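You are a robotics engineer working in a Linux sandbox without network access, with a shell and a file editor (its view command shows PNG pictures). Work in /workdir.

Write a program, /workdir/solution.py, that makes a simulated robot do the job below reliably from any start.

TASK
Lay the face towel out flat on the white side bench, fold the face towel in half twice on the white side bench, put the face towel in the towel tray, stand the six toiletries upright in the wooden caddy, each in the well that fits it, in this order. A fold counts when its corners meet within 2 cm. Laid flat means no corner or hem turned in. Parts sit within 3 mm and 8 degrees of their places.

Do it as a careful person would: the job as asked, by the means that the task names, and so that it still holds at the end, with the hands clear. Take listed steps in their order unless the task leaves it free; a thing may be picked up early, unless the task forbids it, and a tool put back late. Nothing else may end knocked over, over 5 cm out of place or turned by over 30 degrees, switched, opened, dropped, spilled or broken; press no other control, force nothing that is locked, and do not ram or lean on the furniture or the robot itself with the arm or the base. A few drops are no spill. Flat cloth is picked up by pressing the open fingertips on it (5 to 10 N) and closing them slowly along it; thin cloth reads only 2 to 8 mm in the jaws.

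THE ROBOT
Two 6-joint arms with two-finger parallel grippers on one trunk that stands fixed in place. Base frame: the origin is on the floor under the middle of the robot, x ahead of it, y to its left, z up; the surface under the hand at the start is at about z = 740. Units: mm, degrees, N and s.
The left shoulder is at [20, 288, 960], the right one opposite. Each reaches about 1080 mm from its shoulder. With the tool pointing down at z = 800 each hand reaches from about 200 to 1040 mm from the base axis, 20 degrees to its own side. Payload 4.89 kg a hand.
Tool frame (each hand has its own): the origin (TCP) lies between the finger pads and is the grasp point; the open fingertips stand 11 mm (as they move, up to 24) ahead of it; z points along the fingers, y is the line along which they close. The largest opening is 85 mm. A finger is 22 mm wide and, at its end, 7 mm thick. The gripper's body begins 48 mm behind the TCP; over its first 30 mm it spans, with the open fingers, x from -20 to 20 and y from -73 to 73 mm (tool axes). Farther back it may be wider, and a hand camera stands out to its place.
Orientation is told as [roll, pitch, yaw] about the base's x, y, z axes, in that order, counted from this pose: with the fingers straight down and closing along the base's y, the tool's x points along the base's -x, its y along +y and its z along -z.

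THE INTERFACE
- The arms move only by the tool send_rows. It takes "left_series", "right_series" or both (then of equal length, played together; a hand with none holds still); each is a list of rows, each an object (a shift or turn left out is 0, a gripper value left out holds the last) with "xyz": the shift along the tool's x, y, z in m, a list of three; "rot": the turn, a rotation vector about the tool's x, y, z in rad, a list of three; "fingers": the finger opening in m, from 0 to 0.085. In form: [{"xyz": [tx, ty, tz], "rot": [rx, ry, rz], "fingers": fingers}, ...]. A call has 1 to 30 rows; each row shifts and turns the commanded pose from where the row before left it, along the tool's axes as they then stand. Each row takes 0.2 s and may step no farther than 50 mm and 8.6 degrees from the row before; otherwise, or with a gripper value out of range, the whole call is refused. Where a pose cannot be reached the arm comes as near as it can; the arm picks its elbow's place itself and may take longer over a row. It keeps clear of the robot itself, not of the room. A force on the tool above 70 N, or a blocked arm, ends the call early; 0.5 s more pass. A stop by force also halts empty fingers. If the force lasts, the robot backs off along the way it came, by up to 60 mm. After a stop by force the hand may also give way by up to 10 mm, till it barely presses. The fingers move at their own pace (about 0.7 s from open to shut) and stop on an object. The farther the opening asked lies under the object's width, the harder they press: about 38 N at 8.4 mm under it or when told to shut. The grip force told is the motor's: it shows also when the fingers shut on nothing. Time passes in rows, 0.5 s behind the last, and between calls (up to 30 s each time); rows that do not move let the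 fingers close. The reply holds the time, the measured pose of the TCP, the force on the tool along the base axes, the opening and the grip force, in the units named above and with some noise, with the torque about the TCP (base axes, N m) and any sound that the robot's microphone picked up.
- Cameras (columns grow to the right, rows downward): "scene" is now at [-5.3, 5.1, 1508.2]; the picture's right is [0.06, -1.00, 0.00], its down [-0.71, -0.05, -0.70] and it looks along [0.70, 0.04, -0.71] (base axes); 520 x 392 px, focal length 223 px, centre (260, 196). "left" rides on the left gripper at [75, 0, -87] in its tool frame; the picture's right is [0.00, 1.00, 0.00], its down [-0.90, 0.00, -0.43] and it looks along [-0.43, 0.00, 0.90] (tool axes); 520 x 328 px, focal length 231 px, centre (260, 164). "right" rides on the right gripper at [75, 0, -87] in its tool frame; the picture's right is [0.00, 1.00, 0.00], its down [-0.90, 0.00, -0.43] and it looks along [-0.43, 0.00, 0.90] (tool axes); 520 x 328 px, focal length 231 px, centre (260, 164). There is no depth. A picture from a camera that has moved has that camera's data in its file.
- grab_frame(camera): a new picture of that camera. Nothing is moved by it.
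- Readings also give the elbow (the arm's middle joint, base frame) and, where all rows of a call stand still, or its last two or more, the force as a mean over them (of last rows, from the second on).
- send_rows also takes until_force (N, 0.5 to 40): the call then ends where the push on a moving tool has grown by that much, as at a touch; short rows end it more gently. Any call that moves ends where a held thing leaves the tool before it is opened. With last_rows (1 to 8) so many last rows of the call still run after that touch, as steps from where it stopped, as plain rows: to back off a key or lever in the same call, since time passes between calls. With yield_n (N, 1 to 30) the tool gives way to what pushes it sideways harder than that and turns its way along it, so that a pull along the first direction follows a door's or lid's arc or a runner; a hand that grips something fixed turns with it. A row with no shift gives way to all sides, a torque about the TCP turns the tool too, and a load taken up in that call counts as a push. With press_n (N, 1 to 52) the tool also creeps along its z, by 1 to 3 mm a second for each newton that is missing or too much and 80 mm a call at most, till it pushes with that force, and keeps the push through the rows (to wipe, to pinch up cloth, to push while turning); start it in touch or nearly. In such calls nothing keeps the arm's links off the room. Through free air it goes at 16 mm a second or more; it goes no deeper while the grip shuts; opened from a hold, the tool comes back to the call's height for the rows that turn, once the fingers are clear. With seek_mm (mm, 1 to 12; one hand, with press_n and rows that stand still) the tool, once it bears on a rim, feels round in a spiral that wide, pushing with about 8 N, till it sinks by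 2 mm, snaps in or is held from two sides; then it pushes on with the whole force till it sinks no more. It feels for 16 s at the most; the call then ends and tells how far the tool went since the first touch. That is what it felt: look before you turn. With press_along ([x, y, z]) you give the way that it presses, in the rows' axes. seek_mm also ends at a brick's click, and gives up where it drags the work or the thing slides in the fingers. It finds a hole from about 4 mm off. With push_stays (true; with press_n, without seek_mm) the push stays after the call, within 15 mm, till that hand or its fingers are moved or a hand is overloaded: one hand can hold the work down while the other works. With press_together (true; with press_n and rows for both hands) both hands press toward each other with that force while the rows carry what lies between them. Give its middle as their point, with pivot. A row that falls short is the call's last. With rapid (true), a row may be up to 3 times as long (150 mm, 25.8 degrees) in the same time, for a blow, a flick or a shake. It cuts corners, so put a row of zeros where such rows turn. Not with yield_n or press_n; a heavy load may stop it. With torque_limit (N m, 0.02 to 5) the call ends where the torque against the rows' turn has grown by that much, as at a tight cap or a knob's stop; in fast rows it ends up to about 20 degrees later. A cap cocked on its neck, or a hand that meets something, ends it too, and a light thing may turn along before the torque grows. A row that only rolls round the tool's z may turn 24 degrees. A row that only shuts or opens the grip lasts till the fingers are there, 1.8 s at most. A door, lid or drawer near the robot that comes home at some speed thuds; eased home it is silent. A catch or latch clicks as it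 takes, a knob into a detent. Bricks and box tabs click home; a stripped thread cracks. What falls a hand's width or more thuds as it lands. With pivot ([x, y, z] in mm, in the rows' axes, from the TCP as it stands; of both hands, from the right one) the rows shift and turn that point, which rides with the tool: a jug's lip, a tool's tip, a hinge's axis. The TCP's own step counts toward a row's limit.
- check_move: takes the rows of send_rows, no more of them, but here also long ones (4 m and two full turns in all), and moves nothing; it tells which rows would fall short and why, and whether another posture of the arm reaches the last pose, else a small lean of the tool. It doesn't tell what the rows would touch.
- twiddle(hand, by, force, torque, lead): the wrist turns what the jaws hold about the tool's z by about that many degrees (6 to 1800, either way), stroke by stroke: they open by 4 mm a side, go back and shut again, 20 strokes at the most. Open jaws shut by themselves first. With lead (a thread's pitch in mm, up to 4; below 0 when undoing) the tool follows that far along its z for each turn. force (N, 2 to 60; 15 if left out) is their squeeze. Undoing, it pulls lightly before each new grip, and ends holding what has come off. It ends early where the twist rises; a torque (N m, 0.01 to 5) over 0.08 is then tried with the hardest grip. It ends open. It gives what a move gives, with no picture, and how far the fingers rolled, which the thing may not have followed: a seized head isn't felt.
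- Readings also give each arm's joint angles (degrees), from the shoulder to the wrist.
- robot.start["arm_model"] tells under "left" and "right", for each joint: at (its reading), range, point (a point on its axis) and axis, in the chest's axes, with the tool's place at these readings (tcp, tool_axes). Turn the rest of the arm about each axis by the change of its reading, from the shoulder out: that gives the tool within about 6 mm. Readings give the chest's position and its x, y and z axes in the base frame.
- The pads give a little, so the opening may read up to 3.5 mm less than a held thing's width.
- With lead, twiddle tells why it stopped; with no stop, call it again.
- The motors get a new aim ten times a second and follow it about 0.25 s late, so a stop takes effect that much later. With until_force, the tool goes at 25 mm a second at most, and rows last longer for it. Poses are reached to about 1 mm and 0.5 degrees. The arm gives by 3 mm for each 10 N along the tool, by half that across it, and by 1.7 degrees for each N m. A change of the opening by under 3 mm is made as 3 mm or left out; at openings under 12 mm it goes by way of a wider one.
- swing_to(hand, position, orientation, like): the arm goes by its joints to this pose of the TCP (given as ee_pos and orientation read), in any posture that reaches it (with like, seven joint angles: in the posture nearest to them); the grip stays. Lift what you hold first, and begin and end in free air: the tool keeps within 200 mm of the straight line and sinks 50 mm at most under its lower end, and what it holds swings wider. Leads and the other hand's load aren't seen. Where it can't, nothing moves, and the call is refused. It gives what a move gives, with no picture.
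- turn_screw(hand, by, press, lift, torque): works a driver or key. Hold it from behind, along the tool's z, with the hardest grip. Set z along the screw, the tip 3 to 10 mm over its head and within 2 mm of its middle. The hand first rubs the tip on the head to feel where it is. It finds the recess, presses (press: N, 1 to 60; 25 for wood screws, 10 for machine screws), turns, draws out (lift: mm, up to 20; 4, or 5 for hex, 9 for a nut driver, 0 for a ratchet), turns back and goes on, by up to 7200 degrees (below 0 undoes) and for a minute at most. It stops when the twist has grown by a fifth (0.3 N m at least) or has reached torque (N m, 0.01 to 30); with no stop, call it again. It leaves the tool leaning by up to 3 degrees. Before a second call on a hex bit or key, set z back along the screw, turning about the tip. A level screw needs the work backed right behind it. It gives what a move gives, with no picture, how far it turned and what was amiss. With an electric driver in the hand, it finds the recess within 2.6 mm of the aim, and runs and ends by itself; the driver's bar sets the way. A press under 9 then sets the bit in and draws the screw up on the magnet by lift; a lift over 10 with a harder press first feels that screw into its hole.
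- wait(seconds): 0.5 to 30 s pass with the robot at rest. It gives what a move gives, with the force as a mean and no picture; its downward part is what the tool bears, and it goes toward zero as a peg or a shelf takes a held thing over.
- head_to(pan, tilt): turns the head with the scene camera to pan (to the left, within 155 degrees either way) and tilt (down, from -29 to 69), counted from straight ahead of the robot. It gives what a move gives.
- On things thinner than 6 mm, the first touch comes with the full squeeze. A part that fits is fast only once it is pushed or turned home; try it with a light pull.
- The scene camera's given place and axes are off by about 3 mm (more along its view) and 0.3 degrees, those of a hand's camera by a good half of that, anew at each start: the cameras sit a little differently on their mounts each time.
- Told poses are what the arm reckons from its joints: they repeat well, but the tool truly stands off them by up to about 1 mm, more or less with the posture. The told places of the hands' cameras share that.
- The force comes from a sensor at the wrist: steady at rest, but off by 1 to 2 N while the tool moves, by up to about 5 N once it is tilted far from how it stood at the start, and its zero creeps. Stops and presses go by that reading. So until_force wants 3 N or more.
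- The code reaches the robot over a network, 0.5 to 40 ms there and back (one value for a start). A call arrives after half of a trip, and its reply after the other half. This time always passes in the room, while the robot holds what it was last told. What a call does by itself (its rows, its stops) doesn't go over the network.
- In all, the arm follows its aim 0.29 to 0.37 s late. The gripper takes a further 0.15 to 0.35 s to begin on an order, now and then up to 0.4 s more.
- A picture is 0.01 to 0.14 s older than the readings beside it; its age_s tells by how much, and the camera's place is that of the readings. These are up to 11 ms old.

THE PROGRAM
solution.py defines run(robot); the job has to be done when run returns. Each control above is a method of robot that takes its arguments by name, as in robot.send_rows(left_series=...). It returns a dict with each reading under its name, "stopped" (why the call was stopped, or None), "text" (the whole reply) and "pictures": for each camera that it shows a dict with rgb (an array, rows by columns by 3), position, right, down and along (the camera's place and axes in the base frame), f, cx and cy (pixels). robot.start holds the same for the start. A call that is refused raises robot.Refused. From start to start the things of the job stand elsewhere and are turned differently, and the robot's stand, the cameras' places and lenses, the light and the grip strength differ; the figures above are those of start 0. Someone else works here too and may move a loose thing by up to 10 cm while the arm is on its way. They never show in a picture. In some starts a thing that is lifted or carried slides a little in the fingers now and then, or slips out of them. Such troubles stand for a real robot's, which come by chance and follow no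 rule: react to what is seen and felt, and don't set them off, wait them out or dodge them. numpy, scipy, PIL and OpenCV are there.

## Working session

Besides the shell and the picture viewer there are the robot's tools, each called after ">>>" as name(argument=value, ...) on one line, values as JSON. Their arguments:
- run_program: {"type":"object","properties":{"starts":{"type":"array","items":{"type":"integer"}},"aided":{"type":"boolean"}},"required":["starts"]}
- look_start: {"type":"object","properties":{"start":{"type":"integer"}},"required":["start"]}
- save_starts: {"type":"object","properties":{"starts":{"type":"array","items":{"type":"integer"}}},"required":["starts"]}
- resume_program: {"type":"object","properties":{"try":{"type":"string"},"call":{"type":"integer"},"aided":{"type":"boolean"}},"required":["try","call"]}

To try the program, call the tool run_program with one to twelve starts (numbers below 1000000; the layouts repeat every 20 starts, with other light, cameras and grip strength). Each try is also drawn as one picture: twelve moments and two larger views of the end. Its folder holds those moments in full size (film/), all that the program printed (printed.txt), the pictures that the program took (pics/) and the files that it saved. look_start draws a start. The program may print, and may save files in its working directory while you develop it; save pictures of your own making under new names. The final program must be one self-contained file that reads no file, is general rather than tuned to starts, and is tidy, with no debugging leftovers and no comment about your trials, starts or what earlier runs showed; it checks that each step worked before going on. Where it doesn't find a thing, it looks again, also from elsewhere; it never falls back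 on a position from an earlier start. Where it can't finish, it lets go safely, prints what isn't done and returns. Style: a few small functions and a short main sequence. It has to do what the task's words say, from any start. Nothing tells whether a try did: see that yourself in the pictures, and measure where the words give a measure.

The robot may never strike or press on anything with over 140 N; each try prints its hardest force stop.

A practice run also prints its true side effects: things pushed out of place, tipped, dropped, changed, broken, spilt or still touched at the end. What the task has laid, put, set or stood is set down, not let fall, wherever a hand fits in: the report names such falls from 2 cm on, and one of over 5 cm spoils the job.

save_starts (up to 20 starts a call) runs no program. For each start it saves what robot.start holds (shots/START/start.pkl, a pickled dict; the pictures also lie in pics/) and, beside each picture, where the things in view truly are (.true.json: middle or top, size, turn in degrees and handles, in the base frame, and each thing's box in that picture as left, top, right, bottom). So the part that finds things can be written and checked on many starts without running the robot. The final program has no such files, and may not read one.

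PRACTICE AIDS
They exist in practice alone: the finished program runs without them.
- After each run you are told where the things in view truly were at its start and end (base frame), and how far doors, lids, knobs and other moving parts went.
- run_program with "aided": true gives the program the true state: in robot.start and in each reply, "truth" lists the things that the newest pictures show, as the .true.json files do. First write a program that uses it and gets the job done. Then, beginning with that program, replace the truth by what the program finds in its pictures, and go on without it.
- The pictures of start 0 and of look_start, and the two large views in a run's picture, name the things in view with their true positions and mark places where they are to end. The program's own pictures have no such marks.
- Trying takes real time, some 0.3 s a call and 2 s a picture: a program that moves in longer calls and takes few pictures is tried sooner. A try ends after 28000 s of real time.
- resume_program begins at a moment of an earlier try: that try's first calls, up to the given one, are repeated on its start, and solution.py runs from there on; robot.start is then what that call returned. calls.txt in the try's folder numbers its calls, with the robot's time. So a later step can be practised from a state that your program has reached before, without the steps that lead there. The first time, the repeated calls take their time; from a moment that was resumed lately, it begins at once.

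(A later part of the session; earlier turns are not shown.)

View /workdir/v/m.png

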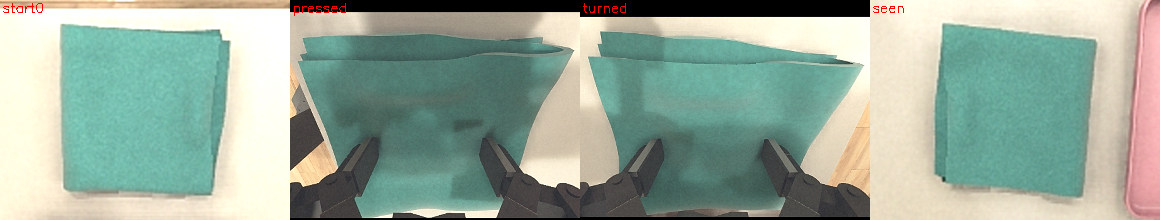

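```bash
cd /workdir; ls; ls src dev; wc -l src/*.py; cat src/s0_head.py src/s1_robot.py
```

```text
__pycache__
dev
pics
runs
shots
solution.py
src
src_016
src_019
start0
v
dev:
base0.py
build.sh
c1.py
c2.py
c3.py
c4.py
c5.py
c6.py
c7.py
dbg.py
e1.py
e2.py
e3.py
e4.py
e5.py
e6.py
e7.py
e8.py
e9.py
ed.py
geo.py
h.py
layouts.py
lg.sh
lib.py
m_flat.py
m_fold.py
m_toil.py
m_x.py
mont.py
n1.py
p1.py
show.sh
t1.py
t10.py
t11.py
t2.py
t3.py
t4.py
t5.py
t6.py
t7.py
t8.py
t9.py
z1.py
z2.py
z3.py
z4.py

src:
s0_head.py
s1_robot.py
s2_vision.py
s3_things.py
s4_towel.py
s5_fold.py
s6_toiletries.py
   85 src/s0_head.py
  139 src/s1_robot.py
  190 src/s2_vision.py
  216 src/s3_things.py
  374 src/s4_towel.py
   89 src/s5_fold.py
  159 src/s6_toiletries.py
 1252 total
"""Lays the face towel flat, folds it twice, puts it in the tray, then fills the caddy.

Lengths are in mm, angles in degrees, places in the robot's base frame.
A pose is [x, y, z, roll, pitch, yaw].
"""
import copy
import functools
import itertools
from collections import namedtuple

import cv2
import numpy as np
from scipy.ndimage import gaussian_filter1d, maximum_filter1d
from scipy.spatial.transform import Rotation

TOP = 740.0
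HANDS = ('left', 'right')
SIDE = {'left': 1, 'right': -1}


class Stuck(Exception):
    """A step cannot be finished."""


# ---------------------------------------------------------------- geometry

def unit(v):
    return np.asarray(v, float) / np.linalg.norm(v)


def heading(v):
    return np.degrees(np.arctan2(v[1], v[0]))


def toward(angle):
    return np.array([np.cos(np.radians(angle)), np.sin(np.radians(angle))])


def wrap(angle, period=360):
    return (angle + period / 2) % period - period / 2


def gap(a, b):
    return np.linalg.norm(np.subtract(a[:2], b[:2]))


def turn(pose):
    return Rotation.from_euler('xyz', pose[3:], degrees=True).as_matrix()


def tool_axes(pose):
    return turn(pose) * [-1, 1, -1]


def placed(points, pose):
    return np.asarray(points) @ turn(pose).T + pose[:3]


def upright(xy, z=TOP, yaw=0.0, pitch=0.0):
    return np.array([xy[0], xy[1], z, 0.0, pitch, yaw])


def shifted(pose, by=(0, 0), up=0.0):
    return pose + [by[0], by[1], up, 0, 0, 0]


def ring(radius, z, n=32):
    a = np.linspace(0, 2 * np.pi, n, endpoint=False)
    return np.c_[radius * np.cos(a), radius * np.sin(a), np.full(n, float(z))]


def oblong(length, width, z, corner=0.2):
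    points = ring(corner, z, 16) @ turn(upright((0, 0), yaw=11.25)).T
    return points + np.sign(points) * [length / 2 - corner, width / 2 - corner, 0]


def lathe(*profile):
    return np.vstack([ring(radius, z) for radius, z in profile])


def block(length, width, height, corner=0.2, bevel=0.0):
    return np.vstack([oblong(length - 2 * inset, width - 2 * inset, z, corner - inset)
                      for inset, z in ((bevel, 0), (0, bevel), (0, height - bevel), (bevel, height))])


# ---------------------------------------------------------------- the robot

def tip_lead(width):
    """How far the fingertips stand ahead of the TCP at this opening."""
    return np.sqrt(57.15 ** 2 - (width / 2 - 5) ** 2) - 32.6


def finger_sections(width):
    """A finger and its links in tool axes, as rows of (z, half width in x, inner y, outer y)."""
    tip, pad = tip_lead(width), width / 2
    return np.array([(tip, 11, pad, pad + 7), (tip - 20, 11, pad, pad + 11),
                     (tip - 38, 14, pad, pad + 20), (tip - 52, 20, pad - 6, pad + 31),
                     (-48, 20, 0, max(60, pad + 31)), (-90, 30, 0, max(64, pad + 28))])


def section_points(sections, side):
    return np.array([(x, side * y, z) for z, half, inner, outer in sections
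                     for x in (-half, 0, half) for y in (inner, (inner + outer) / 2, outer)])


def hand_points(width):
    """Points all over the gripper, its camera and the wrist, in tool axes."""
    sections = finger_sections(width)
    steps = np.linspace(0, len(sections) - 1, 16)
    fine = np.stack([np.interp(steps, range(len(sections)), c) for c in sections.T], 1)
    wrist = [ring(r, z, 12) for r, z in ((40, -80), (42, -130), (50, -200), (60, -290))]
    camera = [ring(r, z, 10) + [75, 0, 0] for r, z in ((15, -62), (28, -78), (28, -110))]
    return np.vstack([section_points(fine, 1), section_points(fine, -1), *wrist, *camera])


def reach_left(hand, pose):
    """How much farther the arm could stretch at this pose; below 0 it is out of reach."""
    along = tool_axes(pose)[:, 2]
    wrist = pose[:3] - 241.8 * along - [60, 420 * SIDE[hand], 960]
    swing = heading(wrist) + SIDE[hand] * np.degrees(np.arcsin(134 / max(gap(wrist, (0, 0)), 135)))
    if abs(swing - pose[5]) > 165:
        return -100.0
    joint = wrist + 100 * unit(np.cross([*toward(swing + 90), 0], along))
    return 810 - np.hypot(joint[:2] @ toward(swing), joint[2])


def leaned(pose, lean):
    """The pose with the tool's body leaning along a level vector, by its length in degrees."""
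    tilt = Rotation.from_rotvec(np.radians([-lean[1], lean[0], 0]))
    angles = (tilt * Rotation.from_matrix(turn(pose))).as_euler('xyz', degrees=True)
    return np.r_[pose[:3], angles[:2], pose[5] + wrap(angles[2] - pose[5])]


def within_reach(hand, pose, spare=5, lean=None):
    """The pose, leaning as far as is needed to reach it: toward the shoulder, or by a share of a given lean."""
    lean = 40 * unit([60, 420 * SIDE[hand]] - pose[:2]) if lean is None else lean
    options = (leaned(pose, share * lean) for share in np.linspace(0, 1, 30))
    return next((p for p in options if reach_left(hand, p) >= spare), leaned(pose, lean))


def tips_at(hand, xy, z, yaw, lean=(0, 0), width=0, extra=None):
    """The pose that has the middle between the fingertips at this place."""
    pose = within_reach(hand, leaned(upright(xy, z, yaw), lean), lean=extra)
    pose[:3] -= tool_axes(pose)[:, 2] * tip_lead(width)
    return pose


def rows_between(a, b, count):
    poses = np.linspace(a, b, count + 1)
    rows = []
    for p, q in zip(poses, poses[1:]):
        back = tool_axes(p).T
        rows.append({'xyz': (back @ (q[:3] - p[:3]) / 1000).tolist(),
                     'rot': Rotation.from_matrix(back @ tool_axes(q)).as_rotvec().tolist()})
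    return rows


class Rig:
    """The robot with its newest readings and what is known of the bench."""

    def __init__(self, robot):
        self.robot = robot
        self.now = robot.start
        self.bench = None
        self.things = {}
        self.lens_offset = {}

    def pose(self, hand):
        pose = np.r_[self.now[hand + '_ee_pos'], self.now[hand + '_orientation']].astype(float)
        joints = self.now[hand + '_joint angles']
        wound = SIDE[hand] * (joints[6] - joints[0])
        pose[5] = wound + wrap(pose[5] - wound)
        return pose

    def width(self, hand):
        return self.now[hand + '_gripper_width']

    def force(self, hand):
        return np.array(self.now[hand + '_force'], float)

    def send(self, series, **options):
        """Plays rows for one or both hands; tells why the robot stopped, if it did."""
        for first in range(0, len(next(iter(series.values()))), 30):
            self.now = self.robot.send_rows(
                **{hand + '_series': rows[first:first + 30] for hand, rows in series.items()}, **options)
            if self.now['stopped']:
                break
        return self.now['stopped']

    def move(self, ways, step=45, width=None, **options):
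        """Takes each hand through its list of poses; tells whether they all arrived."""
        paths = {hand: [self.pose(hand), *way] for hand, way in ways.items()}
        legs = np.array([np.diff(path, axis=0) for path in paths.values()])
        need = np.maximum(np.linalg.norm(legs[..., :3], axis=2) / step,
                          (np.linalg.norm(legs[..., 3:5], axis=2) + abs(legs[..., 5])) / 8.4)
        counts = np.maximum(np.ceil(need.max(0)), 1).astype(int)
        series = {hand: [row for a, b, n in zip(path, path[1:], counts) for row in rows_between(a, b, n)]
                  for hand, path in paths.items()}
        if width is not None:
            for rows in series.values():
                rows[0]['fingers'] = min(width, 85) / 1000
        stopped = self.send(series, **options)
        trace('move', stopped, {h: p[-1] for h, p in paths.items()}, {h: self.pose(h)[:3] - p[-1][:3] for h, p in paths.items()})  #dbg
        return not stopped and all(np.linalg.norm(self.pose(hand)[:3] - path[-1][:3]) < 8
                                   for hand, path in paths.items())

    def grip(self, hands, width):
        self.send({hand: [{'fingers': min(width, 85) / 1000}] for hand in hands})

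    def rest(self):
        self.now = self.robot.wait(seconds=0.5)

    def look(self, camera):
        reply = self.robot.grab_frame(camera=camera)
        self.truth = reply.get('truth')  #dbg
        picture = reply['pictures'][camera]
        offset = tool_axes(self.pose(camera)) @ self.lens_offset[camera] if camera in self.lens_offset else None
        view = View(picture, self.bench, offset)
        for hand in HANDS:
            view.hide_hand(self.pose(hand), self.width(hand))
        keep(self, camera, picture, offset)  #dbg
        return view
```

```bash
cd /workdir; cat src/s4_towel.py
```

```text
# ---------------------------------------------------------------- seeing the towel

TOWEL = 315.0
SPACING = 2.0

# The outline from above and from the side, the four straight sides that fit it, and how far it strays from them.
Sight = namedtuple('Sight', 'loop aslant corners stray')


def outline(view, z=TOP + 5):
    """The towel's outline, anticlockwise in even steps, and whether all of it is in sight."""
    share = cv2.resize(view.towel(), None, fx=3, fy=3)
    patch = cv2.morphologyEx((share > 0.5).astype(np.uint8), cv2.MORPH_CLOSE, np.ones((9, 9)))
    contours = cv2.findContours(patch, cv2.RETR_EXTERNAL, cv2.CHAIN_APPROX_NONE)[0]
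    contour = max(contours, key=cv2.contourArea, default=None)
    if contour is None or cv2.contourArea(contour) < 5000:
        return None, False
    pixels = (gaussian_filter1d(contour[:, 0].astype(float), 2, axis=0, mode='wrap') - 1) / 3
    loop = view.ground(pixels, z)
    run = np.r_[0, np.cumsum(np.linalg.norm(np.diff(loop, axis=0), axis=1))]
    cut_off = sample(cv2.dilate(view.hidden, np.ones((5, 5))), (pixels + 0.02 * (pixels - view.middle))[None], 1) > 0
    return np.stack([np.interp(np.arange(0, run[-1], SPACING), run, c) for c in loop.T], 1), not cut_off.any()


def overlook(hand, spot, height):
    """A pose in reach from which the spot lies in the middle of the hand camera's free view."""
    for pitch in range(10, -31, -4):
        pose = upright(spot, height, 0, pitch)
        eye, ray = np.array([[75, 0, -87], [-0.22, 0, 1]]) @ tool_axes(pose).T
        pose[:2] -= (eye + ray * (TOP - height - eye[2]) / ray[2])[:2]
        if reach_left(hand, pose) > 5:
            break
    return pose


def see_towel(rig, near):
    """The towel's outline as the left hand sees it from above and the right hand from the side."""
    for height in (1090, 1130, 1170):
        left = overlook('left', near, height)
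        rig.move({'left': [left], 'right': [overlook('right', [near[0], left[1] - 320], height)]}, width=85)
        rig.rest()
        above = rig.look('left')
        loop, whole = outline(above)
        trace('towel', whole, truth(rig))  #dbg
        centred = whole and gap(loop.mean(0), near) < 70
        near = rig.bench[:2] if loop is None else loop.mean(0)
        if centred:
            break
    if loop is None:
        raise Stuck('the towel is not on the bench')
    beside = rig.look('right')
    update(rig, [above, beside], MODELS, forget=False)
    aslant = outline(beside)[0]
    return Sight(loop, loop if aslant is None else aslant, *four_corners(loop))


def bends(loop, arm):
    """How far the outline turns outward at each of its points, between chords of this length."""
    count = int(arm / SPACING)
    return wrap(heading((np.roll(loop, -count, 0) - loop).T) - heading((loop - np.roll(loop, count, 0)).T))


def tips(loop):
    """The indices of the outline's corners and tips."""
    bend = bends(loop, 10) + bends(loop, 24)
    return np.nonzero((bend == maximum_filter1d(bend, 21, mode='wrap')) & (bend > 85))[0]


def stretch_of(loop, first, last):
    return np.roll(loop, -first, 0)[:(last - first) % len(loop) + 1]


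def sag(edge):
    """How far a stretch of outline strays from its chord."""
    along = unit(edge[-1] - edge[0])
    return abs((edge - edge[0]) @ [-along[1], along[0]]).max()


def four_corners(loop):
    """The corners of the four straight sides that fit the outline, and how far the outline strays from them."""
    box = cv2.boxPoints(cv2.minAreaRect(loop.astype(np.float32)))
    marks = sorted(int(np.argmin(np.linalg.norm(loop - corner, axis=1))) for corner in box)
    lines = []
    for first, last in zip(marks, np.roll(marks, -1)):
        side = stretch_of(loop, first, last)
        if len(side) < 20:
            return box, np.inf
        lines.append(cv2.fitLine(side[6:-6].astype(np.float32), cv2.DIST_HUBER, 0, 0.01, 0.01)[:, 0])
    corners = np.array([a[2:] + a[:2] * np.linalg.solve(np.c_[a[:2], -b[:2]] + 1e-9, b[2:] - a[2:])[0]
                        for a, b in zip(np.roll(lines, 1, 0), lines)], np.float32)
    return corners.astype(float), max(abs(cv2.pointPolygonTest(corners, tuple(point), True)) for point in loop)


def sides(corners):
    return np.linalg.norm(np.roll(corners, -1, 0) - corners, axis=1)


def side_facing(corners, way):
    """The corners in anticlockwise order, beginning with the two ends of the side that faces this way."""
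    middles = (corners + np.roll(corners, -1, 0)) / 2
    return np.roll(corners, -int(np.argmax(middles @ way)), 0)


def stage_of(rig, sight):
    """1 if the towel lies flat, 2 if folded once, 3 if folded twice, 4 if that is in the tray, else 0."""
    lengths, half = sides(side_facing(sight.corners, [1, 0])), TOWEL / 2
    tray = rig.things['tray']
    inside = abs((sight.loop - tray[:2]) @ turn(tray)[:2, :2]).max(1) < MODELS['tray'].size[0] / 2 - 4
    trace('shape', lengths, sight.stray, inside.mean())  #dbg
    if sight.stray < 9 and not inside.any():
        for stage, (across, deep) in enumerate([(TOWEL, TOWEL), (TOWEL + 5, half), (half + 2, half + 2)], 1):
            if abs(lengths - [across, deep, across, deep]).max() < 12:
                return stage
    return 4 if inside.all() and sight.stray < 12 and abs(lengths - half - 4).max() < 16 else 0


# ---------------------------------------------------------------- handling cloth

# point: on the cloth's edge; along: the way the edge runs toward the other hand; inward: into the cloth.
Edge = namedtuple('Edge', 'point along inward')
# across: whether the jaws close across the edge or along it; depth: how far inside the edge they press;
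# tilt: the lean that brings the outer finger down to the bench; least: what the jaws read with the cloth in them.
Pinch = namedtuple('Pinch', 'layers across opening depth force tilt least')
HEM = Pinch(1, True, 44, 32, 6, 3, 1.5)
DOUBLE = Pinch(2, True, 48, 38, 6, 20, 5)
STACK = Pinch(4, False, 62, 22, 14, 0, 9)
TOP_LAYER = Pinch(1, True, 38, 52, 6, 0, 1.5)


def crossing(corners, share, skew=0.0):
    """The edge at this share of the first side, and the distance from it to the opposite side."""
    point = corners[0] + share * (corners[1] - corners[0])
    across = corners[3] + (share + skew) * (corners[2] - corners[3]) - point
    inward = unit(across)
    return Edge(point, np.array([inward[1], -inward[0]]), inward), np.linalg.norm(across)


def pinch_pose(hand, edge, yaw, pinch, z=TOP + 3, width=None):
    """The pose with the inner fingertip on the cloth at z, tilted so that the outer one comes down to the bench."""
    width = width or pinch.opening
    tilt = min(np.arcsin(2.5 * pinch.layers / (width + 7)), np.radians(pinch.tilt))
    middle = edge.point + edge.inward * (pinch.depth - pinch.across * width / 2 * np.cos(tilt))
    homeward = edge.along * np.sign(edge.along @ ([60, 420 * SIDE[hand]] - middle))
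    return tips_at(hand, middle, z - width / 2 * np.sin(tilt), yaw, -np.degrees(tilt) * edge.inward, width,
                   10 * homeward + 2.5 * edge.inward)


def cloth_yaw(rig, hand, edge, pinch, later=lambda yaw: []):
    """The tool's yaw with the most room to pinch an edge and to reach later poses, as (room, yaw)."""
    points = hand_points(pinch.opening)
    yaws = wrap(heading(edge.along if pinch.across else edge.inward) + np.array([0, 180]))
    return max((min(15, *(ease(rig, hand, pose, points) for pose in [pinch_pose(hand, edge, yaw, pinch), *later(yaw)]))
                - abs(yaw + 45) / 100, yaw) for yaw in yaws)


def holds(rig, hand, pinch):
    return pinch.least < rig.width(hand) < 30


def edge_shift(view, edge, layers):
    """How far inside its expected place the towel's edge is seen, or None."""
    across = np.arange(-30, 25, 0.5)
    spots = edge.point + across[:, None] * edge.inward + np.arange(-8, 9, 2)[:, None, None] * edge.along
    pixels = view.pixels(np.dstack([spots, np.full(spots.shape[:2], TOP + 5.5 * layers)]))
    begins = np.argmax(sample(view.towel(), pixels) > 0.5, axis=1)
    clear = sample(view.hidden, pixels, 1)[np.arange(len(begins)), begins - 5] == 0
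    found = across[begins[(begins > 5) & clear]]
    trace('edge', len(found), len(found) and np.median(found))  #dbg
    return np.median(found) if len(found) > 3 else None


def pinch_edge(rig, hand, edge, yaw, pinch, thickness):
    """Looks where the edge is, presses the fingertips on the cloth and closes them slowly along it."""
    if not travel(rig, hand, pinch_pose(hand, edge, yaw, pinch, TOP + 70), pinch.opening):
        return False
    rig.rest()
    shift = edge_shift(rig.look(hand), edge, pinch.layers)
    if shift is None:
        return False
    edge = edge._replace(point=edge.point + shift * edge.inward)
    widths = np.linspace(pinch.opening, 4 * pinch.layers, 9)
    poses = [pinch_pose(hand, edge, yaw, pinch, TOP + thickness, width) for width in widths]
    if not rig.move({hand: [shifted(poses[0], up=15), poses[0]]}, step=20):
        return False
    closing = [{**rows_between(a, b, 1)[0], 'fingers': width / 1000} for a, b, width in zip(poses, poses[1:], widths[1:])]
    rig.send({hand: [{}] * (4 + thickness // 4) + closing
              + [{'fingers': 0, 'xyz': [0.001, 0, 0]}, {'xyz': [-0.001, 0, 0]}, {}]}, press_n=pinch.force)
    trace('pinched', hand, rig.width(hand), rig.pose(hand), rig.force(hand), rig.now['stopped'])  #dbg
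    return holds(rig, hand, pinch)


def pinch_both(rig, edges, yaws, thickness):
    """Pinches the nearer edge, leans that hand out of the way, and pinches the other."""
    first, second = sorted(HANDS, key=lambda hand: edges[hand].point[0])
    rig.move({hand: [tips_at(hand, edges[hand].point + [0, 230 * SIDE[hand]], 910, yaws[hand])] for hand in HANDS})
    if not pinch_edge(rig, first, edges[first], yaws[first], HEM, thickness):
        return False
    if gap(edges[first].point, edges[second].point) < 260:
        away = unit(unit(edges[first].point - edges[second].point) + [0, 0.5 * SIDE[first]])
        rig.move({first: [leaned(shifted(rig.pose(first), 10 * away, 5), 25 * away)]})
    return pinch_edge(rig, second, edges[second], yaws[second], HEM, thickness)


def let_go(rig, hands, onward, opening=50):
    """Pins the cloth with the trailing finger and opens the leading one, so that the edge unrolls forward."""
    series = {}
    for hand in hands:
        widths = np.linspace(min(rig.width(hand), opening), opening, 6)
        step = np.r_[onward, 0] @ tool_axes(rig.pose(hand)) * (widths[1] - widths[0]) / 2000
        series[hand] = [{}] * 3 + [{'fingers': width / 1000, 'xyz': step.tolist()} for width in widths[1:]] + [{}] * 2
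    rig.send(series, press_n=3)
    rig.move({hand: [shifted(rig.pose(hand), up=up) for up in (25, 120)] for hand in hands}, step=25)


# ---------------------------------------------------------------- the tray

def see_tray(rig):
    for _ in range(2):
        rig.move({'left': [overlook('left', rig.things['tray'], 990)]}, width=85)
        rig.rest()
        pose = find([rig.look('left')], 'tray', rig.bench, rig.things['tray'])
        if pose is not None:
            rig.things['tray'] = pose
            return pose
        survey(rig, ['tray'], forget=False)
    raise Stuck('the tray is not to be found')


def slide_tray(rig, goal):
    """Slides the tray along the bench by its near rim until it is seen at the goal."""
    def rim(pose, yaw):
        return tips_at('left', pose[:2] - 110.5 * toward(yaw), TOP + 12, yaw - 90)

    for _ in range(4):
        tray = see_tray(rig)
        yaw, twist = wrap(tray[5], 90), wrap(goal[5] - tray[5], 90)
        trace('tray', tray, goal)  #dbg
        if gap(tray, goal) < 8 and abs(twist) < 3:
            return
        start = rim(tray, yaw)
        if travel(rig, 'left', shifted(start, up=25), 22) and rig.move({'left': [start]}, step=5, until_force=6):
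            rig.grip(['left'], 0)
            if rig.width('left') > 1 and rig.move({'left': [rim(goal, yaw + twist)]}, step=15):
                rig.things['tray'] = goal
            rig.grip(['left'], 16)
        rig.move({'left': [shifted(rig.pose('left'), up=80)]})
    raise Stuck('the tray does not slide')


def far_corner(rig):
    """Where the tray is least in the way."""
    return upright(placed([BENCH[0] / 2 - 125, BENCH[1] / 2 - 102, 0], rig.bench), yaw=rig.bench[5])


# ---------------------------------------------------------------- laying it flat

def free_place(rig):
    """The middle of the clearest place at the bench's front for the flat towel and the hands around it."""
    middles = np.linspace(-250, 300, 276)
    rooms = 30 - abs(middles) / 100
    for name, pose in rig.things.items():
        rim = placed(oblong(*MODELS[name].size[:2], 0, 1), pose)
        rim = (np.linspace(rim, np.roll(rim, 1, 0), 30).reshape(-1, 3) - rig.bench[:3]) @ turn(rig.bench)
        aside = abs(rim[:, 1] - middles[:, None]) - TOWEL / 2 - (55 if name in TOILETRIES else 25)
        rooms = np.minimum(rooms, np.maximum(aside, rim[:, 0] + BENCH[0] / 2 - TOWEL - 60).min(1))
    for hand in HANDS:
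        far = [placed([TOWEL - BENCH[0] / 2, middle + TOWEL / 2 * SIDE[hand], 0], rig.bench) for middle in middles]
        rooms = np.minimum(rooms, [reach_left(hand, upright(xy, TOP + 30)) + 10 for xy in far])
    trace('place', rooms.max(), middles[rooms.argmax()])  #dbg
    return placed([(TOWEL - BENCH[0]) / 2 + 12, middles[rooms.argmax()], 0], rig.bench)[:2]


def edge_at(loop, index, way):
    """The edge that leaves a tip of the outline forward (1) or backward (-1)."""
    along = unit(loop[(index + 20 * way) % len(loop)] - loop[(index + 2 * way) % len(loop)])
    return Edge(loop[(index + 7 * way) % len(loop)], along, way * np.array([-along[1], along[0]]))


def tip_pairs(loop, aslant):
    """Pairs of tips to lift the towel by, with their promise: low, sharp ones with a hem between rank first."""
    fine, coarse = bends(loop, 8), bends(loop, 24)
    worth = {}
    for k in tips(loop):
        parallax = np.linalg.norm(aslant - loop[k], axis=1).min()
        worth[k] = min(fine[k] / 55, 1) * min(coarse[k] / 85, 1) / (1 + (parallax / 20) ** 2)
    for first, last in itertools.permutations(worth, 2):
        between, length = stretch_of(loop, first, last), gap(loop[first], loop[last])
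        if len(between) <= len(loop) / 2 and length > 140:
            hem = np.exp(-(sag(between) / 25) ** 2 - ((length - TOWEL) / 40) ** 2)
            promise = (worth[first] + worth[last]) * (2 * hem + (1 if length < TOWEL + 20 else 0.5))
            promise -= between[:, 0].mean() / 1000
            yield promise, (edge_at(loop, first, 1), edge_at(loop, last, -1))


def straightening(edges, hand):
    """The turn of a hand that brings its edge in line with the other hand, and both across the bench."""
    chord = heading(edges['right'].point - edges['left'].point)
    return wrap(-90 - chord) + wrap(chord + 90 - 90 * SIDE[hand] - heading(edges[hand].along))


def plan_lift(rig, pair, place):
    """Shares two edges between the hands and chooses their yaws, as (room, edges, yaws)."""
    options = []
    ends = {hand: place + [TOWEL / 2 - 28, (TOWEL / 2 - 15) * SIDE[hand]] for hand in HANDS}
    for edges in (dict(zip(HANDS, pair)), dict(zip(HANDS, pair[::-1]))):
        rooms, yaws = zip(*(cloth_yaw(rig, hand, edges[hand], HEM, lambda yaw: [
            tips_at(hand, ends[hand], TOP + 10, yaw + straightening(edges, hand))]) for hand in HANDS))
        across = unit(edges['left'].point - edges['right'].point)[1]
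        if across > -0.6:
            options.append((min(rooms), across, edges, dict(zip(HANDS, yaws))))
    room, _, edges, yaws = max(options, key=lambda option: option[0] + 5 * option[1])
    trace('pair', room, edges['left'].point, edges['right'].point, yaws)  #dbg
    return room, edges, yaws


def hang_out(rig, edges, yaws, place):
    """Lifts the towel, turns it to hang across the bench and pulls its top edge straight."""
    start = {hand: rig.pose(hand) for hand in HANDS}
    chord = start['left'][:2] - start['right'][:2]
    middle, half = start['right'][:2] + chord / 2, np.linalg.norm(chord) / 2
    ways = {hand: [shifted(start[hand], up=60)] for hand in HANDS}
    for hand, share in itertools.product(HANDS, (0.25, 0.5, 0.75, 1)):
        spoke = toward(heading(chord) + share * wrap(90 - heading(chord)))
        xy = middle + share * (place - [60, 0] - middle) + SIDE[hand] * (half - 4) * spoke
        ways[hand].append(np.r_[xy, np.interp(share, (0, 0.5, 1), (830, 1040, 1095)), (1 - share) * start[hand][3:5],
                                yaws[hand] + share * straightening(edges, hand)])
    if rig.move(ways) and all(holds(rig, hand, HEM) for hand in HANDS):
        rig.rest()
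        rig.move({hand: [shifted(ways[hand][-1], [0, (TOWEL / 2 - half + 4) * SIDE[hand]])] for hand in HANDS},
                 step=5, until_force=4)
        trace('stretched', gap(rig.pose('left'), rig.pose('right')), rig.force('left'), rig.force('right'), rig.width('left'), rig.width('right'))  #dbg


def draw_over_edge(rig, place):
    """Lowers the hanging towel in front of the bench and draws it up over the edge to its place."""
    front, end = rig.bench[0] - BENCH[0] / 2, place[0] + TOWEL / 2 - 28
    half = gap(rig.pose('left'), rig.pose('right')) / 2 - 2
    path = [(front - 55, 1060), (front - 55, 790), (front + 145, 772), (end - 15, 770), (end, TOP + 10)]
    rig.move({hand: [tips_at(hand, (x, place[1] + half * SIDE[hand]), z, rig.pose(hand)[5]) for x, z in path]
              for hand in HANDS})


def spread(rig, sight, misses):
    """Hangs the towel out by two of its tips and lays it down again; tells whether it got hold of them."""
    if gap(rig.things['tray'], far_corner(rig)) > 15:
        slide_tray(rig, far_corner(rig))
    place = free_place(rig)
    plans = [(promise, *plan_lift(rig, pair, place)) for promise, pair in tip_pairs(sight.loop, sight.aslant)]
    plans = sorted((plan for plan in plans if plan[1] > -3), key=lambda plan: -plan[0] - min(plan[1] - 5, 0) / 5)
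    if not plans:
        return False
    edges, yaws = plans[misses // 2 % len(plans)][2:]
    taken = pinch_both(rig, edges, yaws, 21)
    if taken:
        hang_out(rig, edges, yaws, place)
        draw_over_edge(rig, place)
    let_go(rig, HANDS, [1, 0])
    return taken


def shake_out(rig, sight):
    """Lifts the towel by a corner of its top layer, so that its folds fall open, and lays it along the front."""
    edge = edge_at(sight.loop, int(np.argmax(sight.loop @ [-1, 0.7])), 1)
    yaw = cloth_yaw(rig, 'left', edge, TOP_LAYER)[1]
    park(rig, 'right')
    taken = pinch_edge(rig, 'left', edge, yaw, TOP_LAYER, 28)
    if taken:
        front = placed([100 - BENCH[0] / 2, 0, 0], rig.bench)[:2]
        way = [(edge.point, 900), (front + [0, 20], 1170), (front + [0, 70], 960), (front + [0, 270], TOP + 15)]
        rig.move({'left': [tips_at('left', xy, z, yaw) for xy, z in way]}, step=35)
    let_go(rig, ['left'], -edge.inward)
    return taken
```

```bash
cd /workdir; cat src/s5_fold.py; cat dev/m_x.py dev/m_fold.py dev/build.sh dev/dbg.py
```

```text
# ---------------------------------------------------------------- folding

# How far past the opposite edge a fold of one or two layers is laid, since it draws back when let go.
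OVERSHOOT = {1: 12, 2: 13}


def fold_over(rig, crossings, yaws, pinch):
    """Carries pinched edges over in an arc, lays them by sight on the edges opposite and slips out."""
    def at(hand, run, height, lean):
        edge = crossings[hand][0]
        return tips_at(hand, edge.point + run * edge.inward, TOP + height, yaws[hand], lean * edge.inward)

    ends = {hand: length - pinch.depth + OVERSHOOT[pinch.layers] for hand, (_, length) in crossings.items()}
    arc = [(0.17, 45, 0), (0.33, 103, 10), (0.54, 123, 25), (0.75, 88, 38), (0.9, 45, 45)]
    rig.move({hand: [at(hand, share * ends[hand], *rest) for share, *rest in arc] for hand in ends}, step=30)
    rig.rest()
    for hand, (edge, length) in crossings.items():
        opposite = Edge(edge.point + length * edge.inward, edge.along, -edge.inward)
        ends[hand] -= edge_shift(rig.look(hand), opposite, pinch.layers) or 0
    low = 11 + 9 * pinch.layers
    rig.move({hand: [at(hand, ends[hand], low, 45)] for hand in ends}, step=10)
    rig.look('scene'); trace('before', truth(rig), {h: at(h, ends[h], low, 45)[:3] + 24 * tool_axes(rig.pose(h))[:, 2] for h in ends}, [rig.width(h) for h in ends])  #dbg
    rig.grip(ends, 14 + 5 * pinch.layers)
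    rig.move({hand: [at(hand, ends[hand] + pinch.depth + 15, low, 45)] for hand in ends}, step=8)
    rig.move({hand: [at(hand, ends[hand] + pinch.depth + 30, 140, 20)] for hand in ends})


def fold_toward_front(rig, corners):
    """Lays the far hem on the near one, a little to the left, as that layer is the inner one in the next fold."""
    corners = side_facing(corners, [1, 0])
    crossings = {'left': crossing(corners, 0.95, 0.014), 'right': crossing(corners, 0.05, 0.014)}
    edges = {hand: edge for hand, (edge, _) in crossings.items()}
    yaws = {hand: cloth_yaw(rig, hand, edges[hand], HEM)[1] for hand in HANDS}
    if pinch_both(rig, edges, yaws, 9):
        fold_over(rig, crossings, yaws, HEM)
    else:
        let_go(rig, HANDS, -edges['left'].inward)


def fold_toward_left(rig, corners):
    """Lays the strip's right end on its left end."""
    edge, length = crossing(side_facing(corners, [0, -1]), 0.48)
    yaw = cloth_yaw(rig, 'left', edge, DOUBLE)[1]
    park(rig, 'right')
    if pinch_edge(rig, 'left', edge, yaw, DOUBLE, 15):
        fold_over(rig, {'left': (edge, length)}, {'left': yaw}, DOUBLE)
    else:
        let_go(rig, ['left'], -edge.inward)


def draw_into_tray(rig, corners):
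    """Sets the tray behind the folded towel and draws the towel in by its far edge, its near edge trailing low."""
    edge, length = crossing(side_facing(corners, [1, 0]), 0.5)
    onward = -edge.inward
    park(rig, 'right')
    behind = edge.point + 145 * onward
    slide_tray(rig, upright((min(behind[0], far_corner(rig)[0]), behind[1]), yaw=heading(onward)))
    yaw = cloth_yaw(rig, 'left', edge, STACK)[1]
    if pinch_edge(rig, 'left', edge, yaw, STACK, 26):
        end = rig.things['tray'][:2] + (length / 2 - STACK.depth + 6) * onward
        way = [(edge.point - 7 * onward, HIGH), (end - 90 * onward, HIGH), (end - 30 * onward, 45), (end, 22)]
        rig.move({'left': [tips_at('left', xy, TOP + z, yaw) for xy, z in way]}, step=12)
    let_go(rig, ['left'], [0, 0], STACK.opening)


def put_towel_away(rig):
    """Goes through the towel's steps; each look decides whether to go on, to try again or to begin anew."""
    home, near = rig.things['tray'], rig.bench[:2]
    slide_tray(rig, far_corner(rig))
    done = rounds = misses = 0
    spoiled = False
    for _ in range(60):
        sight = see_towel(rig, near)
        stage, near = stage_of(rig, sight), sight.loop.mean(0)
        spoiled = stage > done + 1 or stage == 0 and (spoiled or done > 0 or rounds > 5 or misses > 3)
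        done = 0 if spoiled else stage
        trace('stage', stage, done)  #dbg
        if CYCLE(rig, done, spoiled): done, spoiled = 0, True  #dbg
        if done == 4:
            return slide_tray(rig, home)
        if done:
            (fold_toward_front, fold_toward_left, draw_into_tray)[done - 1](rig, sight.corners)
        elif spoiled:
            spoiled, rounds, misses = not shake_out(rig, sight), 0, 0
        else:
            misses, rounds = 0 if spread(rig, sight, misses) else misses + 1, rounds + 1
    raise Stuck('the towel is not folded in the tray')


def CYCLE(*a): return False
def pick():
    import os
    for k in range(99):
        try: os.mkdir('/tmp/variant_%d' % k); return k
        except FileExistsError: pass
def squeeze(rig, xy, yaw, opening, z, force):
    travel(rig, 'left', tips_at('left', xy, TOP + 60, yaw, width=opening), opening)
    widths = np.linspace(opening, 16, 11)
    poses = [tips_at('left', xy, TOP + z, yaw, width=w) for w in widths]
    rig.move({'left': [poses[0]]}, step=15)
    closing = [{**rows_between(a, b, 1)[0], 'fingers': w / 1000} for a, b, w in zip(poses, poses[1:], widths[1:])]
    rig.send({'left': [{}] * 10 + closing + [{'fingers': 0, 'xyz': [0.001, 0, 0]}, {'xyz': [-0.001, 0, 0]}, {}]}, press_n=force)
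    trace('pinched', 'left', rig.width('left'), rig.pose('left'), rig.force('left'))
def release(rig, opening):
    rig.send({'left': [{}] * 3 + [{'fingers': w / 1000} for w in np.linspace(rig.width('left'), opening, 9)[1:]] + [{}] * 2}, press_n=4)
    rig.move({'left': [shifted(rig.pose('left'), up=up) for up in (25, 120)]}, step=25)
def run(robot):
    rig = resumed(robot); K = pick(); trace('variant', K)
    t = eval(truth(rig)); near = np.array(t[0])[0, :2] + [80, -80]
    sight = see_towel(rig, near); middle = sight.corners.mean(0); note(rig, 'start%d' % K, 'left')
    park(rig, 'right')
    slide_tray(rig, far_corner(rig))
    front = rig.bench[0] - BENCH[0] / 2
    slide_tray(rig, upright((front + 125, 500)))
    goal = np.array([front + 125, 500 - 112 - 40 - 80])
    skew = heading(-crossing(side_facing(sight.corners, [1, 0]), 0.5)[0].inward)
    travel(rig, 'left', tips_at('left', middle, TOP + 60, -90 + skew, width=85), 85)
    rig.move({'left': [tips_at('left', middle, TOP + 24, -90 + skew, width=85)]}, step=15)
    rig.send({'left': [{}] * 6}, press_n=6); note(rig, 'pressed', 'left')
    p = rig.pose('left'); z = p[2]
    rig.move({'left': [upright(goal - [0, 30], z, -90), upright(goal - [0, 30], z, 90), upright(goal, z, 90)]}, step=15, press_n=6); note(rig, 'turned', 'left')
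    rig.move({'left': [shifted(rig.pose('left'), up=80)]})
    sight = see_towel(rig, goal); note(rig, 'seen', 'left')
def run(robot):
    rig = Rig(robot)
    locate_bench(rig)
    survey(rig, list(MODELS))
    calibrate(rig, 'left', 'tray')
    try:
        put_towel_away(rig)
    except Stuck as e:
        print(e)
_C = [0]; HIGH = 65
def CYCLE(rig, done, spoiled):
    global STACK, HIGH
    if rig.now['clock'] > 900 and done in (0, 4): raise Stuck('enough')
    if done == 1:
        _C[0] += 1
        k = (_C[0] + int(rig.robot.start['left_ee_pos'][0])) % 2
        STACK, HIGH = ((Pinch(4, False, 62, 22, 14, 0, 9), 65), (Pinch(4, False, 64, 16, 12, 0, 9), 57))[k]
        trace('variant', k)
    return done == 4
#!/bin/bash
# build.sh [main.py]   : development build with tracing;  build.sh final : stripped build
cd /workdir
if [ "$1" = final ]; then cat src/s[0-9]*.py | grep -v '#dbg$' > solution.py
else cat src/s[0-9]*.py dev/dbg.py ${1:+dev/$1} > solution.py; fi
python3 -m py_compile solution.py && wc -l solution.py
import pickle, time, os
_T0 = time.time(); _LOG = open('log.txt', 'w'); _N = [0]; _RIG = [None]
def _fmt(a):
    if isinstance(a, dict): return ' '.join(k[0] + _fmt(v) for k, v in a.items())
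    if isinstance(a, (np.ndarray, list, tuple)): return '[' + ','.join(_fmt(x) for x in a) + ']'
    if isinstance(a, (float, np.floating)): return ('%.2f' if abs(a) < 1 else '%.1f' if abs(a) < 100 else '%.0f') % a
    return str(a)
def trace(*a):
    r = _RIG[0]; print('%d/%d' % (r.now['clock'] if r else 0, time.time() - _T0), *[_fmt(x) for x in a], file=_LOG, flush=True)
def keep(rig, cam, pic, offset):
    _RIG[0] = rig
    pickle.dump({'pic': pic, 'offset': offset, 'bench': rig.bench, 'things': rig.things, 'truth': getattr(rig, 'truth', None), 'last': {k: v for k, v in rig.now.items() if k not in ('pictures', 'arm_model')}}, open('look_%03d_%s.pkl' % (_N[0], cam), 'wb'))
    trace('look', _N[0], cam); _N[0] += 1
def truth(rig):
    t = getattr(rig, 'truth', None) or []
    t = t.get('things', t) if isinstance(t, dict) else t
    t = next((x for x in t if x['name'] == 'face towel'), None)
    return t and str((t['own_corners'], t['lies_open'], t['top_z'])).replace('.0', '').replace(' ', '')
TRUE = {'toner bottle': 'toner bottle', 'face oil bottle': 'face oil', 'mask brush': 'mask brush', 'mask jar': 'mask jar', 'wrapped face soap': 'face soap', 'balm stick': 'balm stick', 'wooden caddy': 'caddy', 'towel tray': 'tray'}
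def from_truth(rig):
    t = rig.truth; t = t.get('things', t) if isinstance(t, dict) else t
    for x in t:
        c = x.get('centre') or x.get('top')
        if x['name'] in TRUE: rig.things[TRUE[x['name']]] = upright(c, yaw=x['yaw'])
        if x['name'] == 'white side bench': rig.bench = upright(c)
        if x['name'] == 'pink pyjama shorts': rig.bench = upright((round((c[0] + 126) / 50) * 50 - 2.5, c[1] + 606))
def resumed(robot):
    rig = Rig(robot); rig.rest(); _RIG[0] = rig
    for cam in ('scene', 'left', 'right'): rig.look(cam); from_truth(rig)
    return rig
def note(rig, text, cam='right'):
    rig.look(cam); trace('NOTE', _N[0] - 1, text, truth(rig), rig.pose('left'), rig.width('left'))
```

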